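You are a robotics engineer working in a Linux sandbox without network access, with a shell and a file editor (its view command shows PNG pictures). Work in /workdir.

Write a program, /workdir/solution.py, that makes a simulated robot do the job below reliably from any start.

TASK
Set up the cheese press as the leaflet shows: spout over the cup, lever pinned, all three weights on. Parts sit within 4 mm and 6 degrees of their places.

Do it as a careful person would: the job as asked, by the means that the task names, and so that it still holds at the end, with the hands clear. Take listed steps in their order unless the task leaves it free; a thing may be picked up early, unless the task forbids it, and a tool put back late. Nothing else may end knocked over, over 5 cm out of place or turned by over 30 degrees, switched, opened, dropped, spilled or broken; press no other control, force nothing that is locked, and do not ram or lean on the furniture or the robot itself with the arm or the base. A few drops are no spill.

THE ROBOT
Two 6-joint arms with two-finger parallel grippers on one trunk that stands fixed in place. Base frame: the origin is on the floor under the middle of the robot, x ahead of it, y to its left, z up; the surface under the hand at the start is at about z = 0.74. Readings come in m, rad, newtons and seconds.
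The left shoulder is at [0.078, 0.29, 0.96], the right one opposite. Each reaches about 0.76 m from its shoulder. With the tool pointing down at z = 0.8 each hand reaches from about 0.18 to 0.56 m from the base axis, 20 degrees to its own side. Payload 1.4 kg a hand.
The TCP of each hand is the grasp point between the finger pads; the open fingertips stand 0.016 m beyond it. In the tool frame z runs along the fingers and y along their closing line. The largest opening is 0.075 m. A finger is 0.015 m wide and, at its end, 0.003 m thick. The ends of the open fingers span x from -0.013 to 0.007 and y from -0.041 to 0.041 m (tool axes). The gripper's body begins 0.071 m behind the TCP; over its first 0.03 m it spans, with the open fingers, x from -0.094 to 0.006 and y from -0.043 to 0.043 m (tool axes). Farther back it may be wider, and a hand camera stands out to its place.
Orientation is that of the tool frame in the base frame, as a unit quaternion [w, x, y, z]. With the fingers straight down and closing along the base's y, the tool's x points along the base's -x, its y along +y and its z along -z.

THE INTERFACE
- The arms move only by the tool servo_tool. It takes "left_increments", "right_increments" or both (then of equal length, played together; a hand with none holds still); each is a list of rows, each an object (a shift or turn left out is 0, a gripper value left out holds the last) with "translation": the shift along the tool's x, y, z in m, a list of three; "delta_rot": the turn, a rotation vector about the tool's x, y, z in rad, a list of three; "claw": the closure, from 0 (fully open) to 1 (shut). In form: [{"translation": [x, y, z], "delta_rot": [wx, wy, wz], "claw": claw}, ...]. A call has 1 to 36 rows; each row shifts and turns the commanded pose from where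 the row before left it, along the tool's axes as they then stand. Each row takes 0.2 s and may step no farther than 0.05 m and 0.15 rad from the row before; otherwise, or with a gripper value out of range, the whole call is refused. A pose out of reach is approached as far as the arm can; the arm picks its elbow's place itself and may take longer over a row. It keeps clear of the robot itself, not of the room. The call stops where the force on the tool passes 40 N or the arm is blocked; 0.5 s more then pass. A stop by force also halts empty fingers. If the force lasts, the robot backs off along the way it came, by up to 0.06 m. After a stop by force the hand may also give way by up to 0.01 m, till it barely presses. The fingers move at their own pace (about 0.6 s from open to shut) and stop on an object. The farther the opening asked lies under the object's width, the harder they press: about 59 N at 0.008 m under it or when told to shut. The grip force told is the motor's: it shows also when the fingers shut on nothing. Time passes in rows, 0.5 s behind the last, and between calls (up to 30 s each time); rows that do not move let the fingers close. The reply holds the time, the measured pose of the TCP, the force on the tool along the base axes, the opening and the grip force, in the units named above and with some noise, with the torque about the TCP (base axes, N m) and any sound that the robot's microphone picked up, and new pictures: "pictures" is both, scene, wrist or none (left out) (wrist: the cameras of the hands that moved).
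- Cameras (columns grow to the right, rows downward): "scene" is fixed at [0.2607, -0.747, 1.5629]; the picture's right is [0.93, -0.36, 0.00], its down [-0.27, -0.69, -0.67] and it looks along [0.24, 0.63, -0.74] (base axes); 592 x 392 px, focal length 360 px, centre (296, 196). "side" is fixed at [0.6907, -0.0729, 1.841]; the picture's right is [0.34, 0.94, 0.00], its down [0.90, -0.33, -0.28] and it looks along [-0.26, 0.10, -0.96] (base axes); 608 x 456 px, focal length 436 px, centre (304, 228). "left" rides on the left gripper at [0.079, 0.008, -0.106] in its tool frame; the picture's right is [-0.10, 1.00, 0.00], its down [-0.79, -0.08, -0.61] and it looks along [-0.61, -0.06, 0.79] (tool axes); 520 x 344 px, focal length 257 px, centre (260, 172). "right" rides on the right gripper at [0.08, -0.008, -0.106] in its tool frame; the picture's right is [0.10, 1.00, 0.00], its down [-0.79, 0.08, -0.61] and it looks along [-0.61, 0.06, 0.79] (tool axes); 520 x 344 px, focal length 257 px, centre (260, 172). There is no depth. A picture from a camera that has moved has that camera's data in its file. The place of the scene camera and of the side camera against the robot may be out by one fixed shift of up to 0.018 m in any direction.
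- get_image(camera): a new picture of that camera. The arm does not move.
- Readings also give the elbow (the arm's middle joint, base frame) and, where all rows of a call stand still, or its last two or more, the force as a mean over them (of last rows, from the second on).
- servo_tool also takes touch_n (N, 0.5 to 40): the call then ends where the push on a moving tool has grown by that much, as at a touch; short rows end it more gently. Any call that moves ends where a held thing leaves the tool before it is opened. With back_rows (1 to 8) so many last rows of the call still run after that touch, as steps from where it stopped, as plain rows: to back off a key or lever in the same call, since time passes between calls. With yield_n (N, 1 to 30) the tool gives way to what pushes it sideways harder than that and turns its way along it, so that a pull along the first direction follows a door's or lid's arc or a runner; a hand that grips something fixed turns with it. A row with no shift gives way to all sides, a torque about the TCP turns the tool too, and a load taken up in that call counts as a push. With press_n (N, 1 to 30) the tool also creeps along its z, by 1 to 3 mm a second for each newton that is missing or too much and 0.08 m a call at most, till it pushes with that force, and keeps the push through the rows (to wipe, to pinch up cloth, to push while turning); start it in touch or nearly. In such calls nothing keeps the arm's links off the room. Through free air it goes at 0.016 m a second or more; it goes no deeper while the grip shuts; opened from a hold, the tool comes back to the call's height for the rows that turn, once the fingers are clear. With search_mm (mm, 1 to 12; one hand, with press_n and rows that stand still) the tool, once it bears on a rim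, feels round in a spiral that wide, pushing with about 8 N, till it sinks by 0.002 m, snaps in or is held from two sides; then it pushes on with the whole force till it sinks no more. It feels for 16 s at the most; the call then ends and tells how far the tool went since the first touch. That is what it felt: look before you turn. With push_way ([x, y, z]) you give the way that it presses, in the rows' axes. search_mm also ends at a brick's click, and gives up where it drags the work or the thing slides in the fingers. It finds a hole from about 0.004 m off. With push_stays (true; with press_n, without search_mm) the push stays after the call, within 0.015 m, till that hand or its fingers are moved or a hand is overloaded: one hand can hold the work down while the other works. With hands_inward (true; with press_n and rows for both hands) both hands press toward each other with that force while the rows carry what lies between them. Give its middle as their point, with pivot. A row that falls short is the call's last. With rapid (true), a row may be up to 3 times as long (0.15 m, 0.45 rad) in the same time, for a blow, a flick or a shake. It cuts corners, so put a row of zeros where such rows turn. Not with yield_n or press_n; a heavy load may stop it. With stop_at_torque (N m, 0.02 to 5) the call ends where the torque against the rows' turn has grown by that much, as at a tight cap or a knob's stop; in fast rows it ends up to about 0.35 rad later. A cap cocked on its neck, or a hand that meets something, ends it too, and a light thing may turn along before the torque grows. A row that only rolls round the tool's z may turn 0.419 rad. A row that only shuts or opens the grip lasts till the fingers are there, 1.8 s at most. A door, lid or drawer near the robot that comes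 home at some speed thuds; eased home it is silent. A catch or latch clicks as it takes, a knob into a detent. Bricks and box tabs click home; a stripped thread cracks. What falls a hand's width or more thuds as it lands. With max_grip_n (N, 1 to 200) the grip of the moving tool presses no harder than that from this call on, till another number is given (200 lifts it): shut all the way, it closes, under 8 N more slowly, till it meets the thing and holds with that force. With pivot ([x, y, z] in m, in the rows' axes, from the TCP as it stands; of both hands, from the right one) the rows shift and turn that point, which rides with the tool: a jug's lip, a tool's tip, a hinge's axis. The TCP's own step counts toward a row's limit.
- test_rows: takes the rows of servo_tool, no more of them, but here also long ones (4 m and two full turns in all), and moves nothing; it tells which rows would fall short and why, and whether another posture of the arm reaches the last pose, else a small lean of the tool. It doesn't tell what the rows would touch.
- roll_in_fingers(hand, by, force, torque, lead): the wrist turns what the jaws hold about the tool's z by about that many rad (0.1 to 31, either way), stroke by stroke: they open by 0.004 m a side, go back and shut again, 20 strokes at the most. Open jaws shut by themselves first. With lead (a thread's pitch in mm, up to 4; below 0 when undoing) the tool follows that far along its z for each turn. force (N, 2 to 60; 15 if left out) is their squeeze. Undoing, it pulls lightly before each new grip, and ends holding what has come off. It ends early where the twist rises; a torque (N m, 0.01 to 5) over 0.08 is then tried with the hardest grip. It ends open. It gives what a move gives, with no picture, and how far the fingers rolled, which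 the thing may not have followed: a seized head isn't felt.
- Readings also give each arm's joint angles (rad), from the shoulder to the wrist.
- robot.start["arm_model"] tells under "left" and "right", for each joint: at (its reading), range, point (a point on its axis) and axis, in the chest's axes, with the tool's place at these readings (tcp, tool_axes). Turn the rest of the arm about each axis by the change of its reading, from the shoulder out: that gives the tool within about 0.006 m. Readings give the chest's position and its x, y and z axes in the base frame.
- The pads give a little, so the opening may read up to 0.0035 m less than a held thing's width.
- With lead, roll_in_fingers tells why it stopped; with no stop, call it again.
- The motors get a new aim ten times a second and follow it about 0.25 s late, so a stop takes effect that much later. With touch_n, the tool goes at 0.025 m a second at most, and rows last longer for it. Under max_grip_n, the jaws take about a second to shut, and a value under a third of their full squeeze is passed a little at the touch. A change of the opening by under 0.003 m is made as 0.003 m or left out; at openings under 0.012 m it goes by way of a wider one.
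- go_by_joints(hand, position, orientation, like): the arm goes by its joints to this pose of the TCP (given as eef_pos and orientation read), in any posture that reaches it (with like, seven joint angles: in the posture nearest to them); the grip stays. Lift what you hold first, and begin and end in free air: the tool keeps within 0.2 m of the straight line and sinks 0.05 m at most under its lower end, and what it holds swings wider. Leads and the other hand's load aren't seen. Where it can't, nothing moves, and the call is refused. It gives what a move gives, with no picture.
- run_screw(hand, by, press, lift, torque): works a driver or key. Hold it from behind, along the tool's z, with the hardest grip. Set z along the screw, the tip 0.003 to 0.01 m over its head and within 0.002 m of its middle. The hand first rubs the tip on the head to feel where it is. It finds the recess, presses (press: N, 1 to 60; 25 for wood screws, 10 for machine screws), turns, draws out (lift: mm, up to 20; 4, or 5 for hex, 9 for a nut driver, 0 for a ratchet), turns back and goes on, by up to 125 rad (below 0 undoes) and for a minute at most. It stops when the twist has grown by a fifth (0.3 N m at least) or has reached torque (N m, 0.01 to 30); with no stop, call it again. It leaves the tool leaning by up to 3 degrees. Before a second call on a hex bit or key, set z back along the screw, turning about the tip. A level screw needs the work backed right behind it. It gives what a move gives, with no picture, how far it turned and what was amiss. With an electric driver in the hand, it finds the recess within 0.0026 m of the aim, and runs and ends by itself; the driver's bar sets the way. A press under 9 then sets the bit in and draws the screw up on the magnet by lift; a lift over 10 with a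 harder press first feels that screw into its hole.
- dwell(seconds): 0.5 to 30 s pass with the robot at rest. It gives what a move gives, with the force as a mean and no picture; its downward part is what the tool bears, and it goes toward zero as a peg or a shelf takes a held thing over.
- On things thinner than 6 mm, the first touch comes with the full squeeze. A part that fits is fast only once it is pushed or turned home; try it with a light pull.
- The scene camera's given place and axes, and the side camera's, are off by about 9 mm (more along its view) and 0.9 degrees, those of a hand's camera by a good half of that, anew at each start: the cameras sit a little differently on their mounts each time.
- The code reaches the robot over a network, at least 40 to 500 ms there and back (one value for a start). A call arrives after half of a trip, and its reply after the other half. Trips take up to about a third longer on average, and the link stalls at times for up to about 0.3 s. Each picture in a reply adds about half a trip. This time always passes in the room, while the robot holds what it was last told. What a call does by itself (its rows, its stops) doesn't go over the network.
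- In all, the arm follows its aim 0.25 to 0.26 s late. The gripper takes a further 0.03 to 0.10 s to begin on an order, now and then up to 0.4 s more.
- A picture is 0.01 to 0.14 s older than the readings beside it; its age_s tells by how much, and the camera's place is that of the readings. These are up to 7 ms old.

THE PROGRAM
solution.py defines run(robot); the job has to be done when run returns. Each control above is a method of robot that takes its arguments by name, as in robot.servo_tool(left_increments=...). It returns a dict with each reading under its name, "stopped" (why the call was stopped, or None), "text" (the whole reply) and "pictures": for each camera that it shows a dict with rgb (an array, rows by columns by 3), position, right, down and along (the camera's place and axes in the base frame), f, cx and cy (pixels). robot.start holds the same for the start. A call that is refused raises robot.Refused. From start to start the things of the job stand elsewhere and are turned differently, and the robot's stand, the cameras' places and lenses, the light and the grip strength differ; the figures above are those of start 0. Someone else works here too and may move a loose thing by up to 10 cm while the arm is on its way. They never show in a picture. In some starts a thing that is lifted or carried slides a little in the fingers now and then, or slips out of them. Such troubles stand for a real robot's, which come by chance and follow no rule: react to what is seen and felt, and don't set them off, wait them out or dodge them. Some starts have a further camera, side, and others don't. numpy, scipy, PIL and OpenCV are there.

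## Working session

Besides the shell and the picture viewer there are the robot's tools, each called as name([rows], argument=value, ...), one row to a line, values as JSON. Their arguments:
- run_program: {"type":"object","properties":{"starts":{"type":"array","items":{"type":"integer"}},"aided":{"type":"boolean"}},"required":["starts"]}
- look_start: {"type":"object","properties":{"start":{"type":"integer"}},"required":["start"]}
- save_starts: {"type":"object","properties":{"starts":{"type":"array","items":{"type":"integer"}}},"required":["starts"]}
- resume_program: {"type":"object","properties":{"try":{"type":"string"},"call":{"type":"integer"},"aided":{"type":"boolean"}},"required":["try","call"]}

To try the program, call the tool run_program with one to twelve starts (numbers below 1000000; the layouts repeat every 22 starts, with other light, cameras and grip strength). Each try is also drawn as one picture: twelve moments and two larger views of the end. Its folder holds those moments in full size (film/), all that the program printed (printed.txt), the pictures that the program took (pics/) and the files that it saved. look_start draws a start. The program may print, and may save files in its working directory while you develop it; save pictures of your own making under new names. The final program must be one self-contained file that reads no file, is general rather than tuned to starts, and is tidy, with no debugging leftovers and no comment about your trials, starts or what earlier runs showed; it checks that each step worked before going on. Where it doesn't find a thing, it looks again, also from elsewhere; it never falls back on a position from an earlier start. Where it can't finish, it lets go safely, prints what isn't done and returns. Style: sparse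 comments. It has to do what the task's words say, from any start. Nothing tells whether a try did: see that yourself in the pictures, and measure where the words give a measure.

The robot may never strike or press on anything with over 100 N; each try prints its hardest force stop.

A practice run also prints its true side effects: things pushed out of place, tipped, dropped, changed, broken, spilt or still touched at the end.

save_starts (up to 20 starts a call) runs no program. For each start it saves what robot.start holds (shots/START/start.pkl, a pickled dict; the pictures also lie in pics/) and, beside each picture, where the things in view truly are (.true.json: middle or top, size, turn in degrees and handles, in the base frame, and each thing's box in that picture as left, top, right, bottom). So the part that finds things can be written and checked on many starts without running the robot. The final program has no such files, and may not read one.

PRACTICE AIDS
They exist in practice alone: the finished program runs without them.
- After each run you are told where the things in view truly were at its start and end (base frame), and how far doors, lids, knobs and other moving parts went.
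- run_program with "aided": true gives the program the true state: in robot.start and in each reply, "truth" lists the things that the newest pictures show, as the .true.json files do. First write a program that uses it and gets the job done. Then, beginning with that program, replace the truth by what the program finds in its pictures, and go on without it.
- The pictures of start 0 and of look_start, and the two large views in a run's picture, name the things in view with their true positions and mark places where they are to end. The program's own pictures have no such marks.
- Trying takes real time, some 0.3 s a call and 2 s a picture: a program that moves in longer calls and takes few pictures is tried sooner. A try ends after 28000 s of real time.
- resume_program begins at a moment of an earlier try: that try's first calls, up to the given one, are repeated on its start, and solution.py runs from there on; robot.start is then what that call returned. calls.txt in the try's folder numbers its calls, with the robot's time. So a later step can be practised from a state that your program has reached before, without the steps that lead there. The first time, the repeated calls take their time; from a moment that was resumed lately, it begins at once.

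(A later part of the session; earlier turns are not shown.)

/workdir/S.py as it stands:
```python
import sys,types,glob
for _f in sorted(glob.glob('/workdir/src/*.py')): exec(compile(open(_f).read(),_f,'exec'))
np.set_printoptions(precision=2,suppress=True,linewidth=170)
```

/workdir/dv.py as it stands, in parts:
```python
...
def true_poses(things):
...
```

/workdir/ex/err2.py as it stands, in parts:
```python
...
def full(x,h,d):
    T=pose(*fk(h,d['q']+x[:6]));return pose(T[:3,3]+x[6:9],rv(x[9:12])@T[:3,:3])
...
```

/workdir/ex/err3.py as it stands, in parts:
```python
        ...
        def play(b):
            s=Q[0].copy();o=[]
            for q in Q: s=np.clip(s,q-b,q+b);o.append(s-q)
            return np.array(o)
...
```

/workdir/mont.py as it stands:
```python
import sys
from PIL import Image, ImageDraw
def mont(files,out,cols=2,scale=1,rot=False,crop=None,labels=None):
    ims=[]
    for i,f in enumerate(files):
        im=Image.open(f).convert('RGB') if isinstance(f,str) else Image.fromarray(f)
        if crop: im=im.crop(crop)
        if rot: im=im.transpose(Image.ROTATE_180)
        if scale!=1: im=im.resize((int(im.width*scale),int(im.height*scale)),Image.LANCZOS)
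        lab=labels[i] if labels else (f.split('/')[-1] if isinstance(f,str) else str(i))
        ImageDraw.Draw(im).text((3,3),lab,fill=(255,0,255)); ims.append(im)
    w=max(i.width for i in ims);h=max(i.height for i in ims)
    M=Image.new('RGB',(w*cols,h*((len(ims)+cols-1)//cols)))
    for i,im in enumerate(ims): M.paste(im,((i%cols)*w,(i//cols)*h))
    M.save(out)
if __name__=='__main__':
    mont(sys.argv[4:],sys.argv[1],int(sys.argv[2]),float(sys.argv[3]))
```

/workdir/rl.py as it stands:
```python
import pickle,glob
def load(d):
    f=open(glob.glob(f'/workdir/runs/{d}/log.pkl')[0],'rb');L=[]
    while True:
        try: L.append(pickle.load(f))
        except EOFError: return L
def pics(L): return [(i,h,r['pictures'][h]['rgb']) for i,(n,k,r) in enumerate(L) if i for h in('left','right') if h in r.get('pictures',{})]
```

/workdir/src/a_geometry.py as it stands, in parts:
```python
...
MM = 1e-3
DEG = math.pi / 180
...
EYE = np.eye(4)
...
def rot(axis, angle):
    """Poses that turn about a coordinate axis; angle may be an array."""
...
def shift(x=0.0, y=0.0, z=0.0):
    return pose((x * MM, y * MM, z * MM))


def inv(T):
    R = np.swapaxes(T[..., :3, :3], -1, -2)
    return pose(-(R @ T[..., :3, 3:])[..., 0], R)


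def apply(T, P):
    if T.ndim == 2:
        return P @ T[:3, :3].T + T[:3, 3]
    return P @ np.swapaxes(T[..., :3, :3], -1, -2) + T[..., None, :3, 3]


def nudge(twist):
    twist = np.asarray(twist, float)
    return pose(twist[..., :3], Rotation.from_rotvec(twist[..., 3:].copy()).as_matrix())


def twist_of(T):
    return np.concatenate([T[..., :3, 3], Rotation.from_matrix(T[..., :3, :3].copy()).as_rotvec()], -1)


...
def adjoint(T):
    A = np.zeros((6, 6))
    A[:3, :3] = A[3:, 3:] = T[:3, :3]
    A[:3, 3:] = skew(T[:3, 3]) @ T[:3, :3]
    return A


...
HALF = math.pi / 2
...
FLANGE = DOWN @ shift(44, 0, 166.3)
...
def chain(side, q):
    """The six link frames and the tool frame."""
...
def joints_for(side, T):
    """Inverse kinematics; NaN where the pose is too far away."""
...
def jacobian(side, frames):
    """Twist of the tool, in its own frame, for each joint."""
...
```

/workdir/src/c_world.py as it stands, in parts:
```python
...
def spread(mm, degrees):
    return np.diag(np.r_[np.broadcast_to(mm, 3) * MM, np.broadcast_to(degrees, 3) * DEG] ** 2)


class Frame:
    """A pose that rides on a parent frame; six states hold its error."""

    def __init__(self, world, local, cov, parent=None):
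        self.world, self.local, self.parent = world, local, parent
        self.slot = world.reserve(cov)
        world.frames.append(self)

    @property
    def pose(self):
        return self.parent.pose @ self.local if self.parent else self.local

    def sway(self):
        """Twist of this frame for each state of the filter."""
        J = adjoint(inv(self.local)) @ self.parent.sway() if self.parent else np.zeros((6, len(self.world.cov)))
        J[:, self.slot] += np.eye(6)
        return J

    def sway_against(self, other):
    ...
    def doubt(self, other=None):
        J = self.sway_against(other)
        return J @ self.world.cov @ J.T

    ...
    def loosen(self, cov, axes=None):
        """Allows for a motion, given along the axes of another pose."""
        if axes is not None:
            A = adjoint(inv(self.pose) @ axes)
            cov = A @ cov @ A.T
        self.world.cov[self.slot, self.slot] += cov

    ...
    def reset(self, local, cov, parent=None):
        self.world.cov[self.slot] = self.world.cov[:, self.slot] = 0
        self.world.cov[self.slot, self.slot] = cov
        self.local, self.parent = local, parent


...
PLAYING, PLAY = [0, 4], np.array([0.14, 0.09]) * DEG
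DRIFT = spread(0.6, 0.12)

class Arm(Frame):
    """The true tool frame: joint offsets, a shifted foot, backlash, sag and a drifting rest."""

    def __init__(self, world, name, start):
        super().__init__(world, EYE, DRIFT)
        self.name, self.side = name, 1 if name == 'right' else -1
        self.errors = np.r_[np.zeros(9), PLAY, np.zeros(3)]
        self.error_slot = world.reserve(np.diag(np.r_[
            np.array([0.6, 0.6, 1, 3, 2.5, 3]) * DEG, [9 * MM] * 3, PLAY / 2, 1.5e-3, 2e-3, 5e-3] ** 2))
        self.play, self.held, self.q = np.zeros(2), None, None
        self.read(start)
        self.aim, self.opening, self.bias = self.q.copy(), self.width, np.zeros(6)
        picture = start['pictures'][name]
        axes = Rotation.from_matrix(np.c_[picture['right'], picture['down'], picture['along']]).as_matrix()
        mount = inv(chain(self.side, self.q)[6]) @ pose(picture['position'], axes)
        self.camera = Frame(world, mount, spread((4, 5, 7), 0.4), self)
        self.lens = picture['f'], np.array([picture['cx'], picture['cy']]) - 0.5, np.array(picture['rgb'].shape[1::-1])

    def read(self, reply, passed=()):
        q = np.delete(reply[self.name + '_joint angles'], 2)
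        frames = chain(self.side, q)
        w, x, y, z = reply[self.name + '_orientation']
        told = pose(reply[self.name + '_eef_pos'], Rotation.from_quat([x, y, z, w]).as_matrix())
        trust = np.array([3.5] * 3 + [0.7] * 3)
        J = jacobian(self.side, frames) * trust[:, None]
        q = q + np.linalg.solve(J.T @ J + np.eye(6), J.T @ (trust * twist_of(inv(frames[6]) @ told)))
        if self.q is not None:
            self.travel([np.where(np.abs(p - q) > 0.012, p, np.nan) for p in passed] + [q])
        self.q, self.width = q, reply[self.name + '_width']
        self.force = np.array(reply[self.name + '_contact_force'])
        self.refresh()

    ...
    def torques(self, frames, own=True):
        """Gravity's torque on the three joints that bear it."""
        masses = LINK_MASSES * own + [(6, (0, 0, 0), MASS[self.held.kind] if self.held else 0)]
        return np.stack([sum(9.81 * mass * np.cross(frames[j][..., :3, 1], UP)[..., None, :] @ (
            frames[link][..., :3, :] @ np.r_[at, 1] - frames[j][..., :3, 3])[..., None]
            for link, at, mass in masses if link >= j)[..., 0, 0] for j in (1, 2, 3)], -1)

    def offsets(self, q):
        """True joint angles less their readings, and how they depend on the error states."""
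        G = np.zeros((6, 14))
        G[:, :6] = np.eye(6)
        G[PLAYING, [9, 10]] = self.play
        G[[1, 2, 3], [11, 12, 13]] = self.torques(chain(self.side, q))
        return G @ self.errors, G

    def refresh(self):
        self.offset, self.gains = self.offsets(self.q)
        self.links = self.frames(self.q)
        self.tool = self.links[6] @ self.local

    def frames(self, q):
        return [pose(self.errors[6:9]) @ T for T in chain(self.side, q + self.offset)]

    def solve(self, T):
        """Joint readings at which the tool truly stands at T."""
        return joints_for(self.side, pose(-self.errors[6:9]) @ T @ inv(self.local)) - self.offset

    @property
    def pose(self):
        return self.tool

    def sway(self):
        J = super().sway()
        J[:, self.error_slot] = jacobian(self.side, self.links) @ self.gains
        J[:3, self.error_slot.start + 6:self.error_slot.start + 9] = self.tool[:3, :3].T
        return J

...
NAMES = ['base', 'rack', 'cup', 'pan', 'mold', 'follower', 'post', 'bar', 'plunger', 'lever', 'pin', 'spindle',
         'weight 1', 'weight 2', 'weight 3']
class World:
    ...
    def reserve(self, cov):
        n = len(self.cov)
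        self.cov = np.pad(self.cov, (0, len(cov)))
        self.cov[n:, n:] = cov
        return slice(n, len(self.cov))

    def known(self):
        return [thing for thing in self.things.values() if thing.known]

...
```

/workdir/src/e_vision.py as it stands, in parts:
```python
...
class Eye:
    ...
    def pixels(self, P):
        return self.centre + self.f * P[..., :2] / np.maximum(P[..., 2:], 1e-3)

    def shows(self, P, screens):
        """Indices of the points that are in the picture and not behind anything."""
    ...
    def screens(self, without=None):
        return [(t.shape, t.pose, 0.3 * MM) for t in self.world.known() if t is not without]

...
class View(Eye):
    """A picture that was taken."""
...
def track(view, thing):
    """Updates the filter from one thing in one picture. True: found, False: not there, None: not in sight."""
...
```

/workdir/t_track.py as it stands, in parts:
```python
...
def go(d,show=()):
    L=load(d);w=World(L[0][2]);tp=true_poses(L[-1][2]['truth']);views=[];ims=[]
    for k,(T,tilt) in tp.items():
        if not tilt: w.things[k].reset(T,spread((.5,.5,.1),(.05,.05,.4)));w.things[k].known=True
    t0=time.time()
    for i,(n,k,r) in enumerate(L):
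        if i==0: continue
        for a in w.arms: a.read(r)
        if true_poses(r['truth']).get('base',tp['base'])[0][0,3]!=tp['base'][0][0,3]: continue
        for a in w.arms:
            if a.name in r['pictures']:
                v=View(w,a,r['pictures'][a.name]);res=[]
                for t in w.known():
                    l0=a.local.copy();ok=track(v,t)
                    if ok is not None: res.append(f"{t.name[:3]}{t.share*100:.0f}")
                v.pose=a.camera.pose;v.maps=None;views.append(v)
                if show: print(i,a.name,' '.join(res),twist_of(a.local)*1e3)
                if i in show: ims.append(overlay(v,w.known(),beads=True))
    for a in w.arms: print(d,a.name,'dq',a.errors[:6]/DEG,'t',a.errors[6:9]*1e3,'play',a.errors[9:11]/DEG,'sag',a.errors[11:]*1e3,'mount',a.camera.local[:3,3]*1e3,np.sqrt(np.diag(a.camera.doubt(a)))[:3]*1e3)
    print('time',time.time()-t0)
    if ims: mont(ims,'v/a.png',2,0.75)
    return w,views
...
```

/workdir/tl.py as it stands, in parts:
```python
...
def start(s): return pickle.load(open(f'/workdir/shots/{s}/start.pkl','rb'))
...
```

View /workdir/v/a.png

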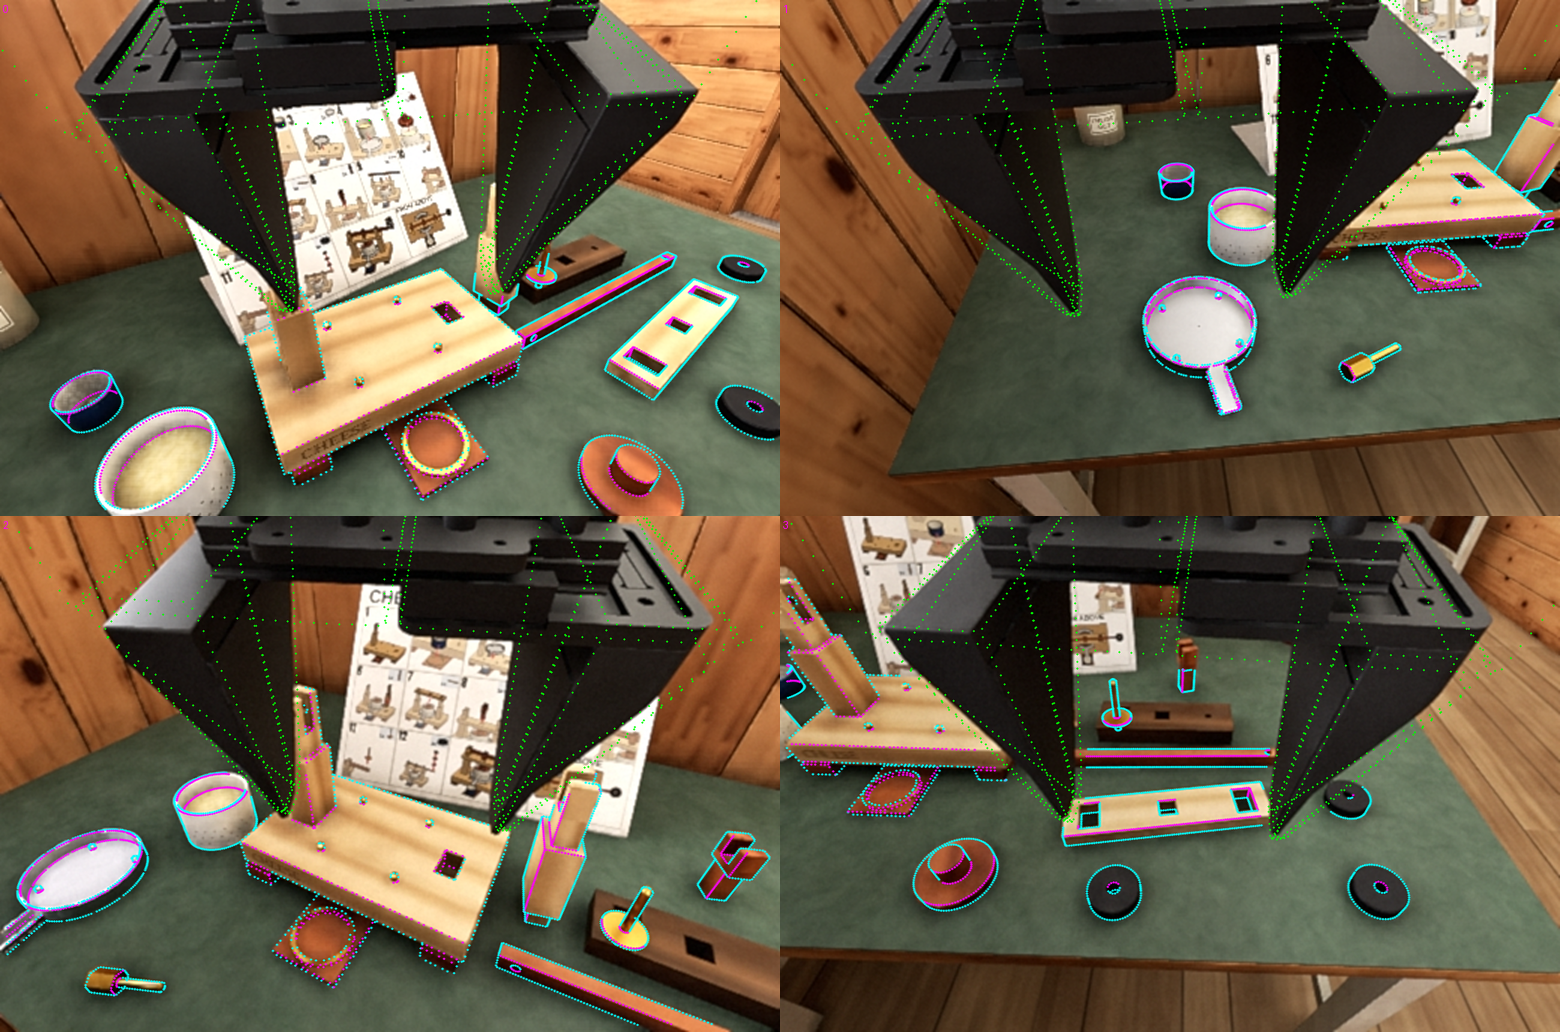

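```bash
cd /workdir; cat > t_all.py <<'E'
from t_track import *
out={}
for s in (0,2,4,8,9,13,16,18):
    w,views=go(f'006_start{s}')
    X=[]
    for v in views:
        for t in w.known():
            P=t.shape.skin;i=v.shows(apply(t.pose,P),v.screens(t))
            if len(i)<20: continue
            uv=v.pixels(apply(inv(v.pose)@t.pose,P[i])).round().astype(int);c=v.image[uv[:,1],uv[:,0]]
            X.append(np.c_[c,t.shape.tints[i],np.full(len(i),NAMES.index(t.name)),np.full(len(i),v.arm.side)][:60])
        P=np.c_[np.random.uniform(w.base.pose[0,3]-.2,w.base.pose[0,3]+.15,300),np.random.uniform(-.5,.5,300),np.full(300,.74)]
        i=v.shows(P,[(t.shape,t.pose,0.004) for t in w.known()]);uv=v.pixels(apply(inv(v.pose),P[i])).round().astype(int);c=v.image[uv[:,1],uv[:,0]]
        X.append(np.c_[c,np.zeros(len(i)),np.full(len(i),-1),np.full(len(i),v.arm.side)])
    out[s]=np.concatenate(X)
pickle.dump(out,open('ex/colours.pkl','wb'))
for s,X in out.items():
    for side in(-1,1): print(s,side,*[np.median(X[(X[:,3]==k)&(X[:,5]==side),:3],0).astype(int) for k in range(7)])
E
python t_all.py 2>&1 | grep -v time
```

```text
006_start0 left dq [ 0.4  -0.66  0.09 -0.61  2.02 -1.25] t [-1.29 -3.36 -2.83] play [0.13 0.05] sag [0.37 0.7  2.99] mount [  88.58    8.73 -106.49] [0.92 0.79 0.73]
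006_start0 right dq [ 0.25 -0.22  0.17 -4.06  1.59 -2.79] t [-16.39   5.33   2.23] play [0.09 0.02] sag [ 0.75 -0.68  1.96] mount [  87.36   -6.18 -107.4 ] [0.95 0.77 0.72]
006_start2 left dq [ 0.43 -0.42 -0.78 -4.05  1.28  2.26] t [-21.57   2.37  -3.57] play [0.15 0.1 ] sag [ 0.9  -0.7   3.59] mount [  77.61   10.37 -107.94] [0.9  0.77 0.7 ]
006_start2 right dq [-0.36 -0.17 -0.03 -2.79 -0.57  3.09] t [-8.95 -1.73  1.89] play [0.11 0.02] sag [0.37 1.8  5.55] mount [  77.84   -6.71 -111.48] [0.91 0.85 0.76]
006_start4 left dq [-0.91 -0.05  1.05  5.93 -1.16  0.61] t [30.41  2.19  6.1 ] play [0.05 0.1 ] sag [ 0.59  2.4  18.42] mount [ 76.88  -0.26 -91.  ] [0.81 0.66 0.62]
006_start4 right dq [-0.32  0.47 -0.01 -1.32 -0.68  2.24] t [-2.7  -1.91  4.19] play [0.12 0.06] sag [-0.2   2.15  5.7 ] mount [  78.8    -7.54 -104.44] [0.93 0.83 0.78]
006_start8 left dq [-0.32 -0.57 -0.05  1.6  -1.72  0.97] t [ 8.    3.31 -5.2 ] play [0.1  0.04] sag [0.49 1.1  4.15] mount [  77.55    9.56 -109.92] [0.91 0.83 0.75]
006_start8 right dq [-0.12  0.06 -0.43  1.25  0.3  -4.19] t [ 5.13  5.21 -1.89] play [0.07 0.07] sag [0.48 0.94 5.87] mount [  76.42   -4.46 -100.21] [0.92 0.84 0.78]
006_start9 left dq [-0.41 -0.34 -0.34 -3.79 -1.23  0.13] t [-13.28   1.83   0.05] play [0.12 0.02] sag [0.31 2.66 4.2 ] mount [  85.89   10.11 -116.12] [0.96 0.87 0.76]
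006_start9 right dq [-0.88  0.31  0.14  2.83 -0.85  3.25] t [12.33 -0.67  2.78] play [0.04 0.02] sag [-0.17  2.76  7.77] mount [  82.71   -7.76 -111.47] [0.98 0.89 0.83]
006_start13 left dq [-0.57  0.16 -0.14  0.41 -1.62 -0.19] t [ 4.44  1.61 -0.82] play [0.08 0.03] sag [0.08 2.   3.33] mount [  82.91   10.12 -111.31] [0.94 0.83 0.77]
006_start13 right dq [-0.23  0.14 -0.51 -2.48 -0.99 -1.26] t [-8.41 -0.19  1.44] play [0.11 0.1 ] sag [0.27 1.96 4.72] mount [  81.47   -3.44 -105.  ] [0.94 0.84 0.79]
006_start16 left dq [-0.58 -0.06 -0.12 -1.21 -2.11  2.32] t [-1.27  4.28 -2.15] play [0.11 0.03] sag [0.24 2.79 2.3 ] mount [  84.73    3.11 -113.2 ] [0.94 0.89 0.82]
006_start16 right dq [-0.06  0.09  0.02 -0.22 -0.08  2.93] t [ 1.4  -1.62  2.72] play [0.15 0.06] sag [0.34 1.99 6.11] mount [  84.42   -5.26 -108.54] [0.94 0.82 0.77]
006_start18 left dq [ 0.22 -0.56  0.45 -3.07  1.91  0.74] t [-9.56 -2.72  0.92] play [0.08 0.03] sag [0.35 0.78 3.62] mount [  83.62    0.92 -107.59] [0.94 0.85 0.76]
006_start18 right dq [ 0.14  0.01 -0.27  0.29  2.23 -7.61] t [3.9  8.08 2.54] play [0.11 0.04] sag [ 0.52  2.41 11.4 ] mount [ 73.1   -8.13 -96.87] [0.91 0.89 0.86]
0 -1 [ 90 101  79] [222 192 135] [157  91  57] [165 112  38] [43 40 38] [197 190 162] [69 77 83]
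0 1 [ 95 105  84] [219 192 136] [129  66  30] [174 117  37] [57 55 53] [186 177 154] [38 50 51]
2 -1 [73 82 64] [218 174 117] [138  80  46] [133  77  22] [49 46 43] [199 187 171] [22 32 44]
2 1 [66 74 57] [185 143  95] [104  48  22] [143  92  29] [45 42 40] [173 160 142] [ 5 12 25]
4 -1 [114 126 104] [230 194 138] [190 113  74] [213 199 114] [56 51 51] [245 237 218] [102 108 114]
4 1 [ 93 103  83] [191 151 100] [118  64  33] [193 181 109] [55 51 50] [188 179 155] [103  94  84]
8 -1 [100 113  91] [216 193 142] [145  87  50] [180 139  63] [41 39 37] [218 216 199] [143 142 131]
8 1 [ 94 103  79] [202 174 125] [127  73  39] [171 122  51] [49 45 42] [169 159 137] [17 26 34]
9 -1 [104 115  95] [220 190 139] [168 105  65] [219 199 109] [50 48 47] [205 198 183] [ 94 101 101]
9 1 [104 111  91] [223 195 146] [157 110  79] [155 119  94] [62 58 59] [187 177 161] [56 62 70]
13 -1 [82 89 71] [221 187 135] [128  61  29] [131  76  27] [45 41 41] [186 172 157] [58 62 73]
13 1 [86 91 72] [226 188 134] [132  77  46] [144  85  30] [52 48 46] [191 175 159] [34 38 45]
16 -1 [75 84 64] [213 182 128] [133  79  45] [145 101  36] [49 47 43] [190 184 166] [100  95  85]
16 1 [77 89 68] [222 197 140] [126  71  39] [141 113  58] [55 54 52] [185 185 167] [40 50 61]
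18 -1 [84 93 72] [219 188 132] [109  51  24] [146  92  29] [42 39 37] [189 180 157] [84 79 73]
18 1 [85 89 67] [219 183 131] [123  71  41] [168 113  48] [48 43 41] [151 136 120] [24 33 35]
```

```bash
cd /workdir; cat > t_cam.py <<'E'
from dv import *
import S
out={}
for s in (0,2,4,8,9,13,16,18):
    L=load(f'006_start{s}');w=World(L[0][2]);tp=true_poses(L[-1][2]['truth'])
    for a in w.arms: w.cov[a.error_slot.start+6:a.error_slot.start+9,a.error_slot.start+6:a.error_slot.start+9]*=4
    for k,(T,tilt) in tp.items():
        if not tilt: w.things[k].reset(T,spread((.4,.4,.1),(.05,.05,.3)));w.things[k].known=True
    for rep in range(2):
      rec={'left':[],'right':[]}
      for i,(n,k,r) in enumerate(L):
        if i==0: continue
        for a in w.arms: a.read(r)
        if true_poses(r['truth']).get('base',tp['base'])[0][0,3]!=tp['base'][0][0,3]: continue
        for a in w.arms:
            if a.name in r['pictures']:
                v=View(w,a,r['pictures'][a.name]);a.loosen(spread(2,.6))
                for t in w.known(): track(v,t)
                rec[a.name].append((a.q.copy(),a.play.copy(),a.camera.pose,a.camera.doubt()))
    for a in w.arms:
        w0=World(L[0][2]);out[s,a.name]=(getattr(w0,a.name).camera.local,rec[a.name])
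pickle.dump(out,open('ex/cam6.pkl','wb'))
E
python t_cam.py; cat > t_err.py <<'E'
from dv import *
from scipy.optimize import least_squares
D=pickle.load(open('ex/cam6.pkl','rb'))
def chain2(side,q,E):
    steps = [(shift(60, -300 * side, 960), rot(2, side * q[:,0])), (shift(20), rot(1, q[:,1])),
             (shift(z=264), rot(1, q[:,2] - HALF)), (shift(245, 0, 60), rot(1, q[:,3] - HALF)),
             (shift(z=-74), rot(0, -side * (q[:,4] - HALF))), (EYE, rot(2, -side * q[:,5]))]
    T=EYE
    for (o,t),e in zip(steps,E): T=T@o@nudge(e)@t
    return T@FLANGE
class A: held=None
def fit(key,groups,show=False):
    mount,rec=D[key];side=1 if key[1]=='right' else -1
    q=np.array([r[0] for r in rec]);play=np.array([r[1] for r in rec]);C=np.array([r[2] for r in rec])
    Wh=np.array([np.linalg.inv(np.linalg.cholesky(r[3]+spread(.25,.04))) for r in rec]);tau=Arm.torques(A,chain(side,q))
    sd={'dq':[3*DEG]*6,'t':[.03]*3,'mt':[.01]*3,'mr':[.4*DEG]*3,'play':[.15*DEG]*2,'sag':[.003,.003,.01],'tr':[4*DEG]*3,'br':[1*DEG]*2,'len':[.003]*3,'gain':[.01]*6,'ax':[1*DEG]*8}
    def un(x):
        o={k:np.zeros(len(v)) for k,v in sd.items()};i=0
        for g in groups: o[g]=x[i:i+len(sd[g])]*sd[g];i+=len(sd[g])
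        return o
    def res(x,raw=False):
        o=un(x);Q=q+o['dq']+o['gain']*(q-q.mean(0));Q[:,[0,4]]+=play*o['play'];Q[:,1:4]+=(tau-tau.mean(0))*o['sag']
        E=np.zeros((6,6));E[0,:3]=o['t'];E[0,3:5]=o['br'];E[2,2],E[3,0],E[4,2]=o['len'];E[1,3],E[2,3],E[2,5],E[3,3],E[3,5],E[4,5],E[5,4],E[5,3]=o['ax']
        T=chain2(side,Q,E)@nudge(np.r_[0,0,0,o['tr']])@mount@nudge(np.r_[o['mt'],o['mr']])
        e=twist_of(inv(C)@T)
        return e if raw else np.r_[(Wh@e[:,:,None]).ravel(),x]
    f=least_squares(res,np.zeros(sum(len(sd[g]) for g in groups)));o=un(f.x)
    if show: print(key,'%.0f'%(2*f.cost),*[f'{g} {o[g]/(DEG if g in("dq","mr","play","tr","br","ax") else MM)}' for g in groups])
    return 2*f.cost
if __name__=='__main__':
    B=['dq','t','mt','mr']
    for g in [B,B+['play'],B+['play','sag'],B+['play','tr'],B+['play','br'],B+['play','len'],B+['play','gain'],B+['play','ax'],['tr','t','mt','mr','play'],B+['play','sag','tr','br','len','gain','ax']]:
        print(g,np.array([fit(k,g) for k in D]).round().astype(int))
    for k in D: fit(k,B+['play','sag'],True)
E
python t_err.py
```

```text
['dq', 't', 'mt', 'mr'] [ 605  280  341  731  956  520  401  302  446  948  528  523  834  589  396 1489]
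['dq', 't', 'mt', 'mr', 'play'] [ 524  231  171  604  815  474  332  272  359  896  461  414  706  379  363 1278]
['dq', 't', 'mt', 'mr', 'play', 'sag'] [ 490  212  104  511  522  423  288  207  312  787  420  332  627  291  337 1208]
['dq', 't', 'mt', 'mr', 'play', 'tr'] [ 523  228  169  603  815  473  331  271  357  895  460  413  705  377  362 1269]
['dq', 't', 'mt', 'mr', 'play', 'br'] [105 140 144 204 502 120 170 202  74 164 114 137 220 104 195 107]
['dq', 't', 'mt', 'mr', 'play', 'len'] [ 499  224  125  577  696  456  295  257  356  875  453  405  681  365  347 1271]
['dq', 't', 'mt', 'mr', 'play', 'gain'] [ 469  210   87  500  502  404  256  185  303  785  382  301  550  290  296 1167]
['dq', 't', 'mt', 'mr', 'play', 'ax'] [426 206 142 455 696 380 283 206 255 638 358 345 523 322 323 965]
['tr', 't', 'mt', 'mr', 'play'] [  6287  29436  50637   8273 159564   1139   8496   4146  19449  31934   6157   9131   6003   1465  15692   9359]
['dq', 't', 'mt', 'mr', 'play', 'sag', 'tr', 'br', 'len', 'gain', 'ax'] [ 34  77  51  77 273  59  71  99  24  61  37  66  89  40  68  35]
(0, 'left') 490 dq [ 0.27 -0.15 -0.47  0.02  2.01 -1.17] t [-1.96 -3.96 -2.25] mt [ 0.51 -8.76 -4.56] mr [ 0.16 -0.3  -0.21] play [0.09 0.01] sag [0.03 3.62 4.1 ]
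(0, 'right') 212 dq [ 0.2   0.05  0.33 -4.29  1.63 -2.85] t [-16.43   6.02   3.68] mt [ 1.59 -6.4  -5.95] mr [-0.59  0.02 -0.05] play [ 0.07 -0.  ] sag [ 0.58 -2.41  5.05]
(2, 'left') 104 dq [ 0.53 -0.1  -0.89 -3.99  1.31  2.49] t [-21.54   2.96  -2.9 ] mt [3.03 1.07 0.67] mr [0.16 0.33 0.18] play [0.14 0.11] sag [ 1.22 -0.8   3.53]
(2, 'right') 511 dq [-0.42  0.13  0.04 -2.27 -0.58  3.06] t [-9.04 -1.52  1.62] mt [ 0.4   3.33 -2.77] mr [-0.17 -0.1  -0.01] play [ 0.07 -0.04] sag [0.43 5.23 5.65]
(4, 'left') 522 dq [-0.94  0.36 -1.95  9.89 -1.1   0.33] t [ 32.17   0.49 -16.08] mt [-7.91 -1.67  9.72] mr [-0.34 -0.2  -0.13] play [0.09 0.02] sag [ 0.29  7.93 15.12]
(4, 'right') 423 dq [-0.29  0.4   0.05 -0.6  -0.72  2.31] t [-1.42 -2.44  2.35] mt [-0.33 -1.19  2.13] mr [-0.06 -0.33 -0.2 ] play [ 0.04 -0.02] sag [-0.14  5.37  5.  ]
(8, 'left') 288 dq [-0.38 -0.22 -0.46  2.26 -1.74  0.97] t [ 7.83  3.25 -7.63] mt [ 1.67  3.85 -1.15] mr [-0.27  0.04  0.  ] play [ 0.07 -0.03] sag [0.46 3.61 2.81]
(8, 'right') 207 dq [-0.16  0.34 -0.77  1.91  0.23 -4.3 ] t [ 4.73  4.63 -4.03] mt [ 2.98 -0.54  7.87] mr [ 0.   -0.1  -0.19] play [0.05 0.03] sag [0.79 2.34 4.97]
(9, 'left') 312 dq [-0.49 -0.07 -0.41 -2.95 -1.23  0.16] t [-12.98   1.14  -4.16] mt [  2.5    1.1  -12.61] mr [-0.55 -0.21 -0.18] play [ 0.09 -0.04] sag [-0.21  8.67 -0.17]
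(9, 'right') 787 dq [-0.3   0.31  0.33  3.66 -1.17  3.61] t [17.15 -4.76 -2.76] mt [ 2.16  2.01 -8.77] mr [-0.2  -0.25 -0.12] play [ 0.01 -0.09] sag [0.43 3.82 9.11]
(13, 'left') 420 dq [-0.63  0.32 -0.21  1.04 -1.69 -0.17] t [ 4.72  1.68 -3.26] mt [ 2.05  0.77 -5.98] mr [-0.35  0.14  0.1 ] play [ 0.06 -0.04] sag [0.09 6.12 0.61]
(13, 'right') 332 dq [-0.31  0.51 -0.96 -1.6  -1.03 -1.37] t [-9.26  0.01 -1.07] mt [ 4.71 -1.74  0.92] mr [0.14 0.08 0.01] play [0.1  0.05] sag [-0.09  7.58  3.9 ]
(16, 'left') 627 dq [-0.62  0.24  0.22 -0.9  -2.21  2.17] t [-1.5   5.1  -2.13] mt [-5.55 -0.62 -7.66] mr [0.22 0.16 0.1 ] play [ 0.06 -0.08] sag [0.57 4.22 5.39]
(16, 'right') 291 dq [-0.11  0.31  0.17  0.32 -0.09  2.81] t [ 1.6  -1.34  1.61] mt [ 4.09 -2.94 -4.25] mr [ 0.47 -0.16 -0.07] play [0.13 0.01] sag [0.3  5.49 5.51]
(18, 'left') 337 dq [ 0.18 -0.52  0.86 -3.04  1.92  0.7 ] t [-9.02 -2.96  0.71] mt [-6.41 -1.56 -3.25] mr [-0.37 -0.32 -0.23] play [0.05 0.  ] sag [0.5  0.93 3.67]
(18, 'right') 1208 dq [ 0.    0.25  0.15  1.39  1.91 -7.32] t [ 6.93  9.71 -1.3 ] mt [-0.56  1.12  8.89] mr [-0.58 -0.57 -0.6 ] play [ 0.06 -0.14] sag [-0.32  7.45  4.92]
```

```bash
cd /workdir; python - <<'E'
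from t_err import *
B=['dq','t','mt','mr','br','play']
for g in [B,B+['sag'],B+['len'],B+['gain'],B+['ax'],B+['sag','ax'],B+['sag','len'],B+['sag','gain']]:
    print(g[6:],np.array([fit(k,g) for k in D]).round().astype(int))
for k in D: fit(k,B+['sag'],True)
E
```

```text
[] [105 140 144 204 502 120 170 202  74 164 114 137 220 104 195 107]
['sag'] [ 70  94  79 133 326  98 123 159  47 107  87 114 147  66 152  83]
['len'] [ 93 129 101 174 398 109 130 193  65 158  99 133 168  96 176 103]
['gain'] [ 61  91  64 123 303  86  92 144  35  91  61  93 116  58 133  66]
['ax'] [ 71 123 119 162 466 103 137 164  56 140  86 113 178  91 153  93]
['sag', 'ax'] [ 46  90  68 107 319  89 104 142  39  89  69  93 123  58 121  77]
['sag', 'len'] [ 69  89  73 132 298  95 110 153  46 101  85 111 139  64 152  80]
['sag', 'gain'] [ 59  86  63 112 300  82  91 137  34  85  60  91 114  49 125  58]
(0, 'left') 70 dq [ 0.37  0.66 -0.07 -0.49  1.95 -1.05] t [-3.17 -2.83 -2.41] mt [ 0.76 -7.8  -4.46] mr [ 0.38 -0.32 -0.23] br [-0.18 -1.04] play [0.1  0.08] sag [0.67 0.09 3.92]
(0, 'right') 94 dq [ 0.33  0.51  0.31 -4.31  1.72 -2.79] t [-16.83   5.07   2.99] mt [ 1.92 -5.7  -5.35] mr [-0.42 -0.05 -0.11] br [ 0.35 -0.5 ] play [0.1  0.07] sag [ 0.87 -0.39  5.31]
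(2, 'left') 79 dq [ 0.54 -0.13 -1.04 -3.85  1.36  2.46] t [-21.26   2.99  -3.09] mt [2.72 1.08 0.55] mr [0.13 0.37 0.22] br [-0.09  0.15] play [0.14 0.09] sag [1.05 0.78 3.83]
(2, 'right') 133 dq [-0.31  0.54  0.27 -2.46 -0.67  3.26] t [-9.5  -2.21  0.45] mt [-0.61  3.76 -2.35] mr [-0.04  0.01  0.08] br [-0.12 -0.8 ] play [0.1  0.07] sag [1.04 0.29 4.62]
(4, 'left') 326 dq [-1.    0.33 -1.69  9.66 -1.3   0.34] t [ 31.94   0.42 -15.92] mt [-7.15 -1.55  9.38] mr [-0.33 -0.32 -0.22] br [ 0.36 -0.24] play [0.1  0.06] sag [ 0.68  2.43 14.03]
(4, 'right') 98 dq [-0.24  0.7   0.18 -0.68 -0.81  2.46] t [-2.29 -2.46  0.88] mt [-1.84 -0.4   2.63] mr [ 0.11 -0.17 -0.06] br [-0.21 -0.73] play [0.07 0.09] sag [0.38 1.02 4.27]
(8, 'left') 123 dq [-0.31  0.23 -0.26  2.03 -1.79  1.1 ] t [ 7.26  3.73 -7.66] mt [ 2.18  4.21 -0.92] mr [-0.16 -0.01 -0.04] br [ 0.   -0.63] play [0.09 0.06] sag [0.94 0.2  2.66]
(8, 'right') 159 dq [-0.18  0.38 -0.59  1.73  0.16 -4.27] t [ 4.41  4.85 -3.83] mt [ 2.45 -0.44  7.64] mr [-0.   -0.03 -0.13] br [-0.17 -0.18] play [0.06 0.05] sag [ 0.9  -0.67  5.24]
(9, 'left') 47 dq [-0.46  0.5  -0.05 -3.38 -1.37  0.31] t [-14.16   1.96  -2.75] mt [  3.05   1.31 -11.39] mr [-0.34 -0.32 -0.27] br [ 0.17 -0.81] play [0.11 0.04] sag [0.76 0.9  0.39]
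(9, 'right') 107 dq [-0.32  0.9   0.06  3.86 -1.4   3.73] t [15.71 -4.84 -4.68] mt [ 0.23  2.91 -7.83] mr [ 0.08 -0.03  0.06] br [-0.33 -1.1 ] play [0.07 0.1 ] sag [ 0.65 -0.4   8.27]
(13, 'left') 87 dq [-0.51  0.62  0.38  0.54 -1.75  0.05] t [ 4.1   1.97 -3.43] mt [ 3.36  1.03 -5.84] mr [-0.27  0.01 -0.01] br [ 0.16 -0.76] play [0.09 0.08] sag [ 0.77 -0.08  1.17]
(13, 'right') 114 dq [-0.31  0.55 -0.57 -1.89 -1.15 -1.26] t [-9.51  0.13 -1.72] mt [ 3.76 -1.25  0.8 ] mr [0.2  0.2  0.11] br [-0.28 -0.42] play [0.11 0.11] sag [0.35 2.32 2.39]
(16, 'left') 147 dq [-0.54  0.63  0.79 -1.42 -2.32  2.4 ] t [-2.73  5.22 -3.3 ] mt [-4.07  0.45 -7.61] mr [ 0.38  0.01 -0.03] br [ 0.22 -0.93] play [0.1  0.05] sag [ 1.39 -2.71  4.14]
(16, 'right') 66 dq [-0.13  0.4   0.44  0.11 -0.22  2.91] t [ 1.07 -1.15  1.12] mt [ 3.17 -2.48 -4.22] mr [ 0.55 -0.03  0.03] br [-0.3  -0.42] play [0.15 0.07] sag [0.68 0.05 4.76]
(18, 'left') 152 dq [ 0.35  0.14  0.75 -3.07  2.    0.81] t [-9.9  -1.86 -0.72] mt [-6.62 -0.7  -2.92] mr [-0.21 -0.25 -0.18] br [-0.3  -0.69] play [0.07 0.07] sag [0.74 1.65 3.1 ]
(18, 'right') 83 dq [ 0.14  0.88  0.43  1.18  1.72 -7.01] t [ 5.48  9.   -2.51] mt [-2.53  0.33 10.  ] mr [-0.49 -0.33 -0.4 ] br [-0.33 -1.36] play [0.11 0.08] sag [ 0.65 -0.66  4.37]
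```

```bash
cd /workdir; python - <<'E'
s=open('/workdir/src/c_world.py').read()
a=s.index("class Arm(Frame):");b=s.index("    def read(self")
s=s[:a]+'''class Arm(Frame):
    """The true tool frame: joint offsets, backlash, sag, a shifted and leaning foot, and a drifting rest."""

    def __init__(self, world, name, start):
        super().__init__(world, EYE, DRIFT)
        self.name, self.side = name, 1 if name == 'right' else -1
        self.play, self.held, self.q = np.zeros(2), None, None
        frames = chain(self.side, np.delete(start[name + '_joint angles'], 2))
        self.foot, self.rest = pose(frames[0][:3, 3]), self.torques(frames)
        self.errors = np.r_[np.zeros(6), PLAY * 0.75, 0.8e-3, 0.4e-3, 4e-3, 0, 0, 0, 0, -0.5 * DEG, 0]
        L = np.diag(np.r_[np.array([0.5, 0.6, 0.8, 3.2, 2, 3.2]) * DEG, PLAY / 3, 0.4e-3, 1.2e-3, 2.5e-3,
                          [5 * MM] * 3, 0.3 * DEG, 0.5 * DEG, 0])
        L[11:14, :6] = -frames[6][:3, :3] @ jacobian(self.side, frames)[:3] @ L[:6, :6]
        self.error_slot = world.reserve(L @ L.T)
        self.read(start)
        self.aim, self.opening, self.bias = self.q.copy(), self.width, np.zeros(6)
        picture = start['pictures'][name]
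        axes = Rotation.from_matrix(np.c_[picture['right'], picture['down'], picture['along']]).as_matrix()
        mount = inv(chain(self.side, self.q)[6]) @ pose(picture['position'], axes)
        self.camera = Frame(world, mount, spread((3.5, 4, 6), 0.35), self)
        self.lens = picture['f'], np.array([picture['cx'], picture['cy']]) - 0.5, np.array(picture['rgb'].shape[1::-1])

'''+s[b:]
a=s.index("    def offsets(self");b=s.index("    @property\n    def pose(self):\n        return self.tool")
s=s[:a]+'''    def refresh(self):
        self.gains = np.eye(6, 11)
        self.gains[PLAYING, [6, 7]] = self.play
        self.gains[[1, 2, 3], [8, 9, 10]] = self.torques(chain(self.side, self.q)) - self.rest
        self.offset = self.gains @ self.errors[:11]
        self.lean = self.foot @ nudge(self.errors[11:]) @ inv(self.foot)
        self.links = self.frames(self.q)
        self.tool = self.links[6] @ self.local

    def frames(self, q):
        return [self.lean @ T for T in chain(self.side, q + self.offset)]

    def solve(self, T):
        """Joint readings at which the tool truly stands at T."""
        return joints_for(self.side, inv(self.lean) @ T @ inv(self.local)) - self.offset

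'''+s[b:]
s=s.replace('''        J[:, self.error_slot] = jacobian(self.side, self.links) @ self.gains
        J[:3, self.error_slot.start + 6:self.error_slot.start + 9] = self.tool[:3, :3].T
''','''        J[:, self.error_slot] = np.c_[jacobian(self.side, self.links) @ self.gains, adjoint(inv(self.tool) @ self.foot)]
''')
open('/workdir/src/c_world.py','w').write(s)
s=open('/workdir/t_track.py').read()
s=s.replace("'t',a.errors[6:9]*1e3,'play',a.errors[9:11]/DEG,'sag',a.errors[11:]*1e3,","'t',a.errors[11:14]*1e3,a.errors[14:16]/DEG,'sag',a.errors[8:11]*1e3,").replace(",np.sqrt(np.diag(a.camera.doubt(a)))[:3]*1e3","")
open('/workdir/t_track.py','w').write(s)
E
python t_all.py | grep -v time | head -16; python t_track.py 006_start4 3 6 10 14 | head -16
```

```text
006_start0 left dq [ 0.4   0.49 -0.03 -0.59  1.97 -1.09] t [-3.25 -2.57 -2.38] [-0.2  -0.94] sag [0.68 0.22 4.06] mount [  88.27    9.42 -104.95]
006_start0 right dq [ 0.34  0.46  0.22 -4.31  1.69 -2.83] t [-16.9    4.78   2.35] [ 0.29 -0.55] sag [1.03 0.   3.65] mount [  86.59   -5.74 -107.16]
006_start2 left dq [ 0.41 -0.4  -0.77 -4.14  1.31  2.38] t [-21.45   2.08  -2.9 ] [0.   0.22] sag [0.84 0.22 4.57] mount [  77.77   10.61 -107.6 ]
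006_start2 right dq [-0.32  0.45  0.24 -2.53 -0.67  3.3 ] t [-9.46 -2.35  1.28] [-0.13 -0.72] sag [0.79 0.51 5.17] mount [  77.58   -7.49 -110.  ]
006_start4 left dq [-0.86  0.09  1.01  6.91 -1.43  0.99] t [30.64  2.41  3.69] [ 0.42 -0.18] sag [ 0.85  1.84 12.05] mount [ 77.31   1.16 -90.12]
006_start4 right dq [-0.25  0.5   0.32 -0.87 -0.83  2.43] t [-2.23 -2.55  1.38] [-0.25 -0.63] sag [0.45 0.46 4.77] mount [  78.49   -8.52 -103.92]
006_start8 left dq [-0.29 -0.05  0.04  1.82 -1.79  1.1 ] t [ 7.69  3.74 -6.24] [ 0.05 -0.53] sag [0.79 0.38 4.06] mount [  77.35    9.99 -109.14]
006_start8 right dq [-0.17  0.15 -0.18  1.37  0.2  -4.23] t [ 5.03  5.45 -2.7 ] [-0.22 -0.11] sag [0.64 0.25 4.8 ] mount [  76.35   -4.89 -100.45]
006_start9 left dq [-0.38  0.32  0.05 -3.45 -1.35  0.32] t [-13.93   2.78  -1.2 ] [ 0.15 -0.79] sag [0.75 0.5  3.01] mount [  85.48   10.21 -114.96]
006_start9 right dq [-0.34  0.75  0.26  3.56 -1.4   3.78] t [15.59 -5.08 -3.11] [-0.32 -1.08] sag [0.73 0.62 6.91] mount [  82.08   -8.74 -113.19]
006_start13 left dq [-0.51  0.48  0.31  0.58 -1.74 -0.01] t [ 4.03  2.07 -2.02] [ 0.22 -0.68] sag [0.55 0.19 3.13] mount [  82.79   10.91 -110.41]
006_start13 right dq [-0.27  0.22 -0.02 -2.31 -1.13 -1.17] t [-8.85 -0.12  0.29] [-0.29 -0.34] sag [0.58 0.55 4.16] mount [  81.4    -4.17 -104.36]
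006_start16 left dq [-0.51  0.4   0.49 -1.1  -2.31  2.56] t [-2.16  5.16 -2.57] [ 0.34 -0.72] sag [0.92 0.42 3.53] mount [  84.63    4.18 -111.41]
006_start16 right dq [-0.07  0.22  0.39  0.12 -0.22  3.05] t [ 1.25 -1.75  0.73] [-0.3 -0.4] sag [0.68 0.41 4.87] mount [  84.19   -6.07 -107.99]
006_start18 left dq [ 0.34 -0.05  0.81 -3.17  1.99  0.86] t [-9.99 -1.76 -0.19] [-0.28 -0.64] sag [0.7  0.4  4.19] mount [  82.98    0.75 -107.54]
006_start18 right dq [ 0.13  0.5   0.39  1.21  1.72 -7.32] t [ 5.84  9.19 -1.04] [-0.43 -1.21] sag [0.49 0.99 4.86] mount [ 74.    -9.36 -96.42]
3 left bas79 mol87 fol64 pos83 bar78 lev92 wei91 wei95 [ 0.05  0.16  0.22  0.08  0.41 -0.03]
4 left bas92 fol79 pos79 bar78 plu85 lev93 wei96 wei95 wei75 [ 0.26 -0.2   0.29  1.38  0.44 -1.16]
5 left bas87 fol83 pos65 bar90 plu86 lev82 wei94 wei96 wei94 [ 0.56 -0.18 -0.48  1.34  0.26 -1.1 ]
6 left bas89 pan76 mol72 pos76 pin83 [ 0.14  0.    0.33 -0.43  0.28  1.02]
7 left bas85 mol83 pos75 [ 0.25  0.91 -0.5  -1.81  1.    1.06]
8 left bas89 pos78 bar92 lev94 [-0.34 -0.76  0.26  1.68  0.02 -0.27]
9 left bas88 fol75 pos78 bar92 lev93 wei97 wei96 wei95 [ 0.81 -0.62  0.55  1.95  1.99  1.02]
10 left bas51 cup33 pan42 mol38 fol40 pos66 bar33 lev14 pin74 wei28 wei24 [-0.26 -0.27  0.11  0.59 -1.4   0.99]
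11 left bas81 cup59 pan47 mol68 fol72 lev89 [-0.99 -1.57 -0.02  0.57 -1.94  0.17]
12 left bas80 cup69 pan66 mol71 pos69 pin65 [-0.89 -1.39 -0.15  1.28 -0.61 -0.61]
13 left bas91 mol87 pin67 [ 0.03 -1.13 -0.33  3.12  1.79  0.95]
14 left bas84 cup73 pan67 mol69 fol83 pos70 plu74 lev93 [ 0.1   0.79 -0.07 -1.99  0.81 -1.32]
15 left bas86 mol76 pos71 pin72 [ 1.52 -0.2   0.46 -0.94  0.14 -0.3 ]
16 left bas73 pan53 mol56 pin75 [-0.16 -1.46 -0.45  1.83 -1.4   0.22]
17 left bas38 pos26 plu41 lev14 [ 0.15 -0.74  0.51 -3.43 -0.86 -1.17]
19 right bas82 cup57 pan55 mol71 pos65 lev90 pin65 [-0.01  0.02  0.03 -0.07 -0.05  0.07]
```

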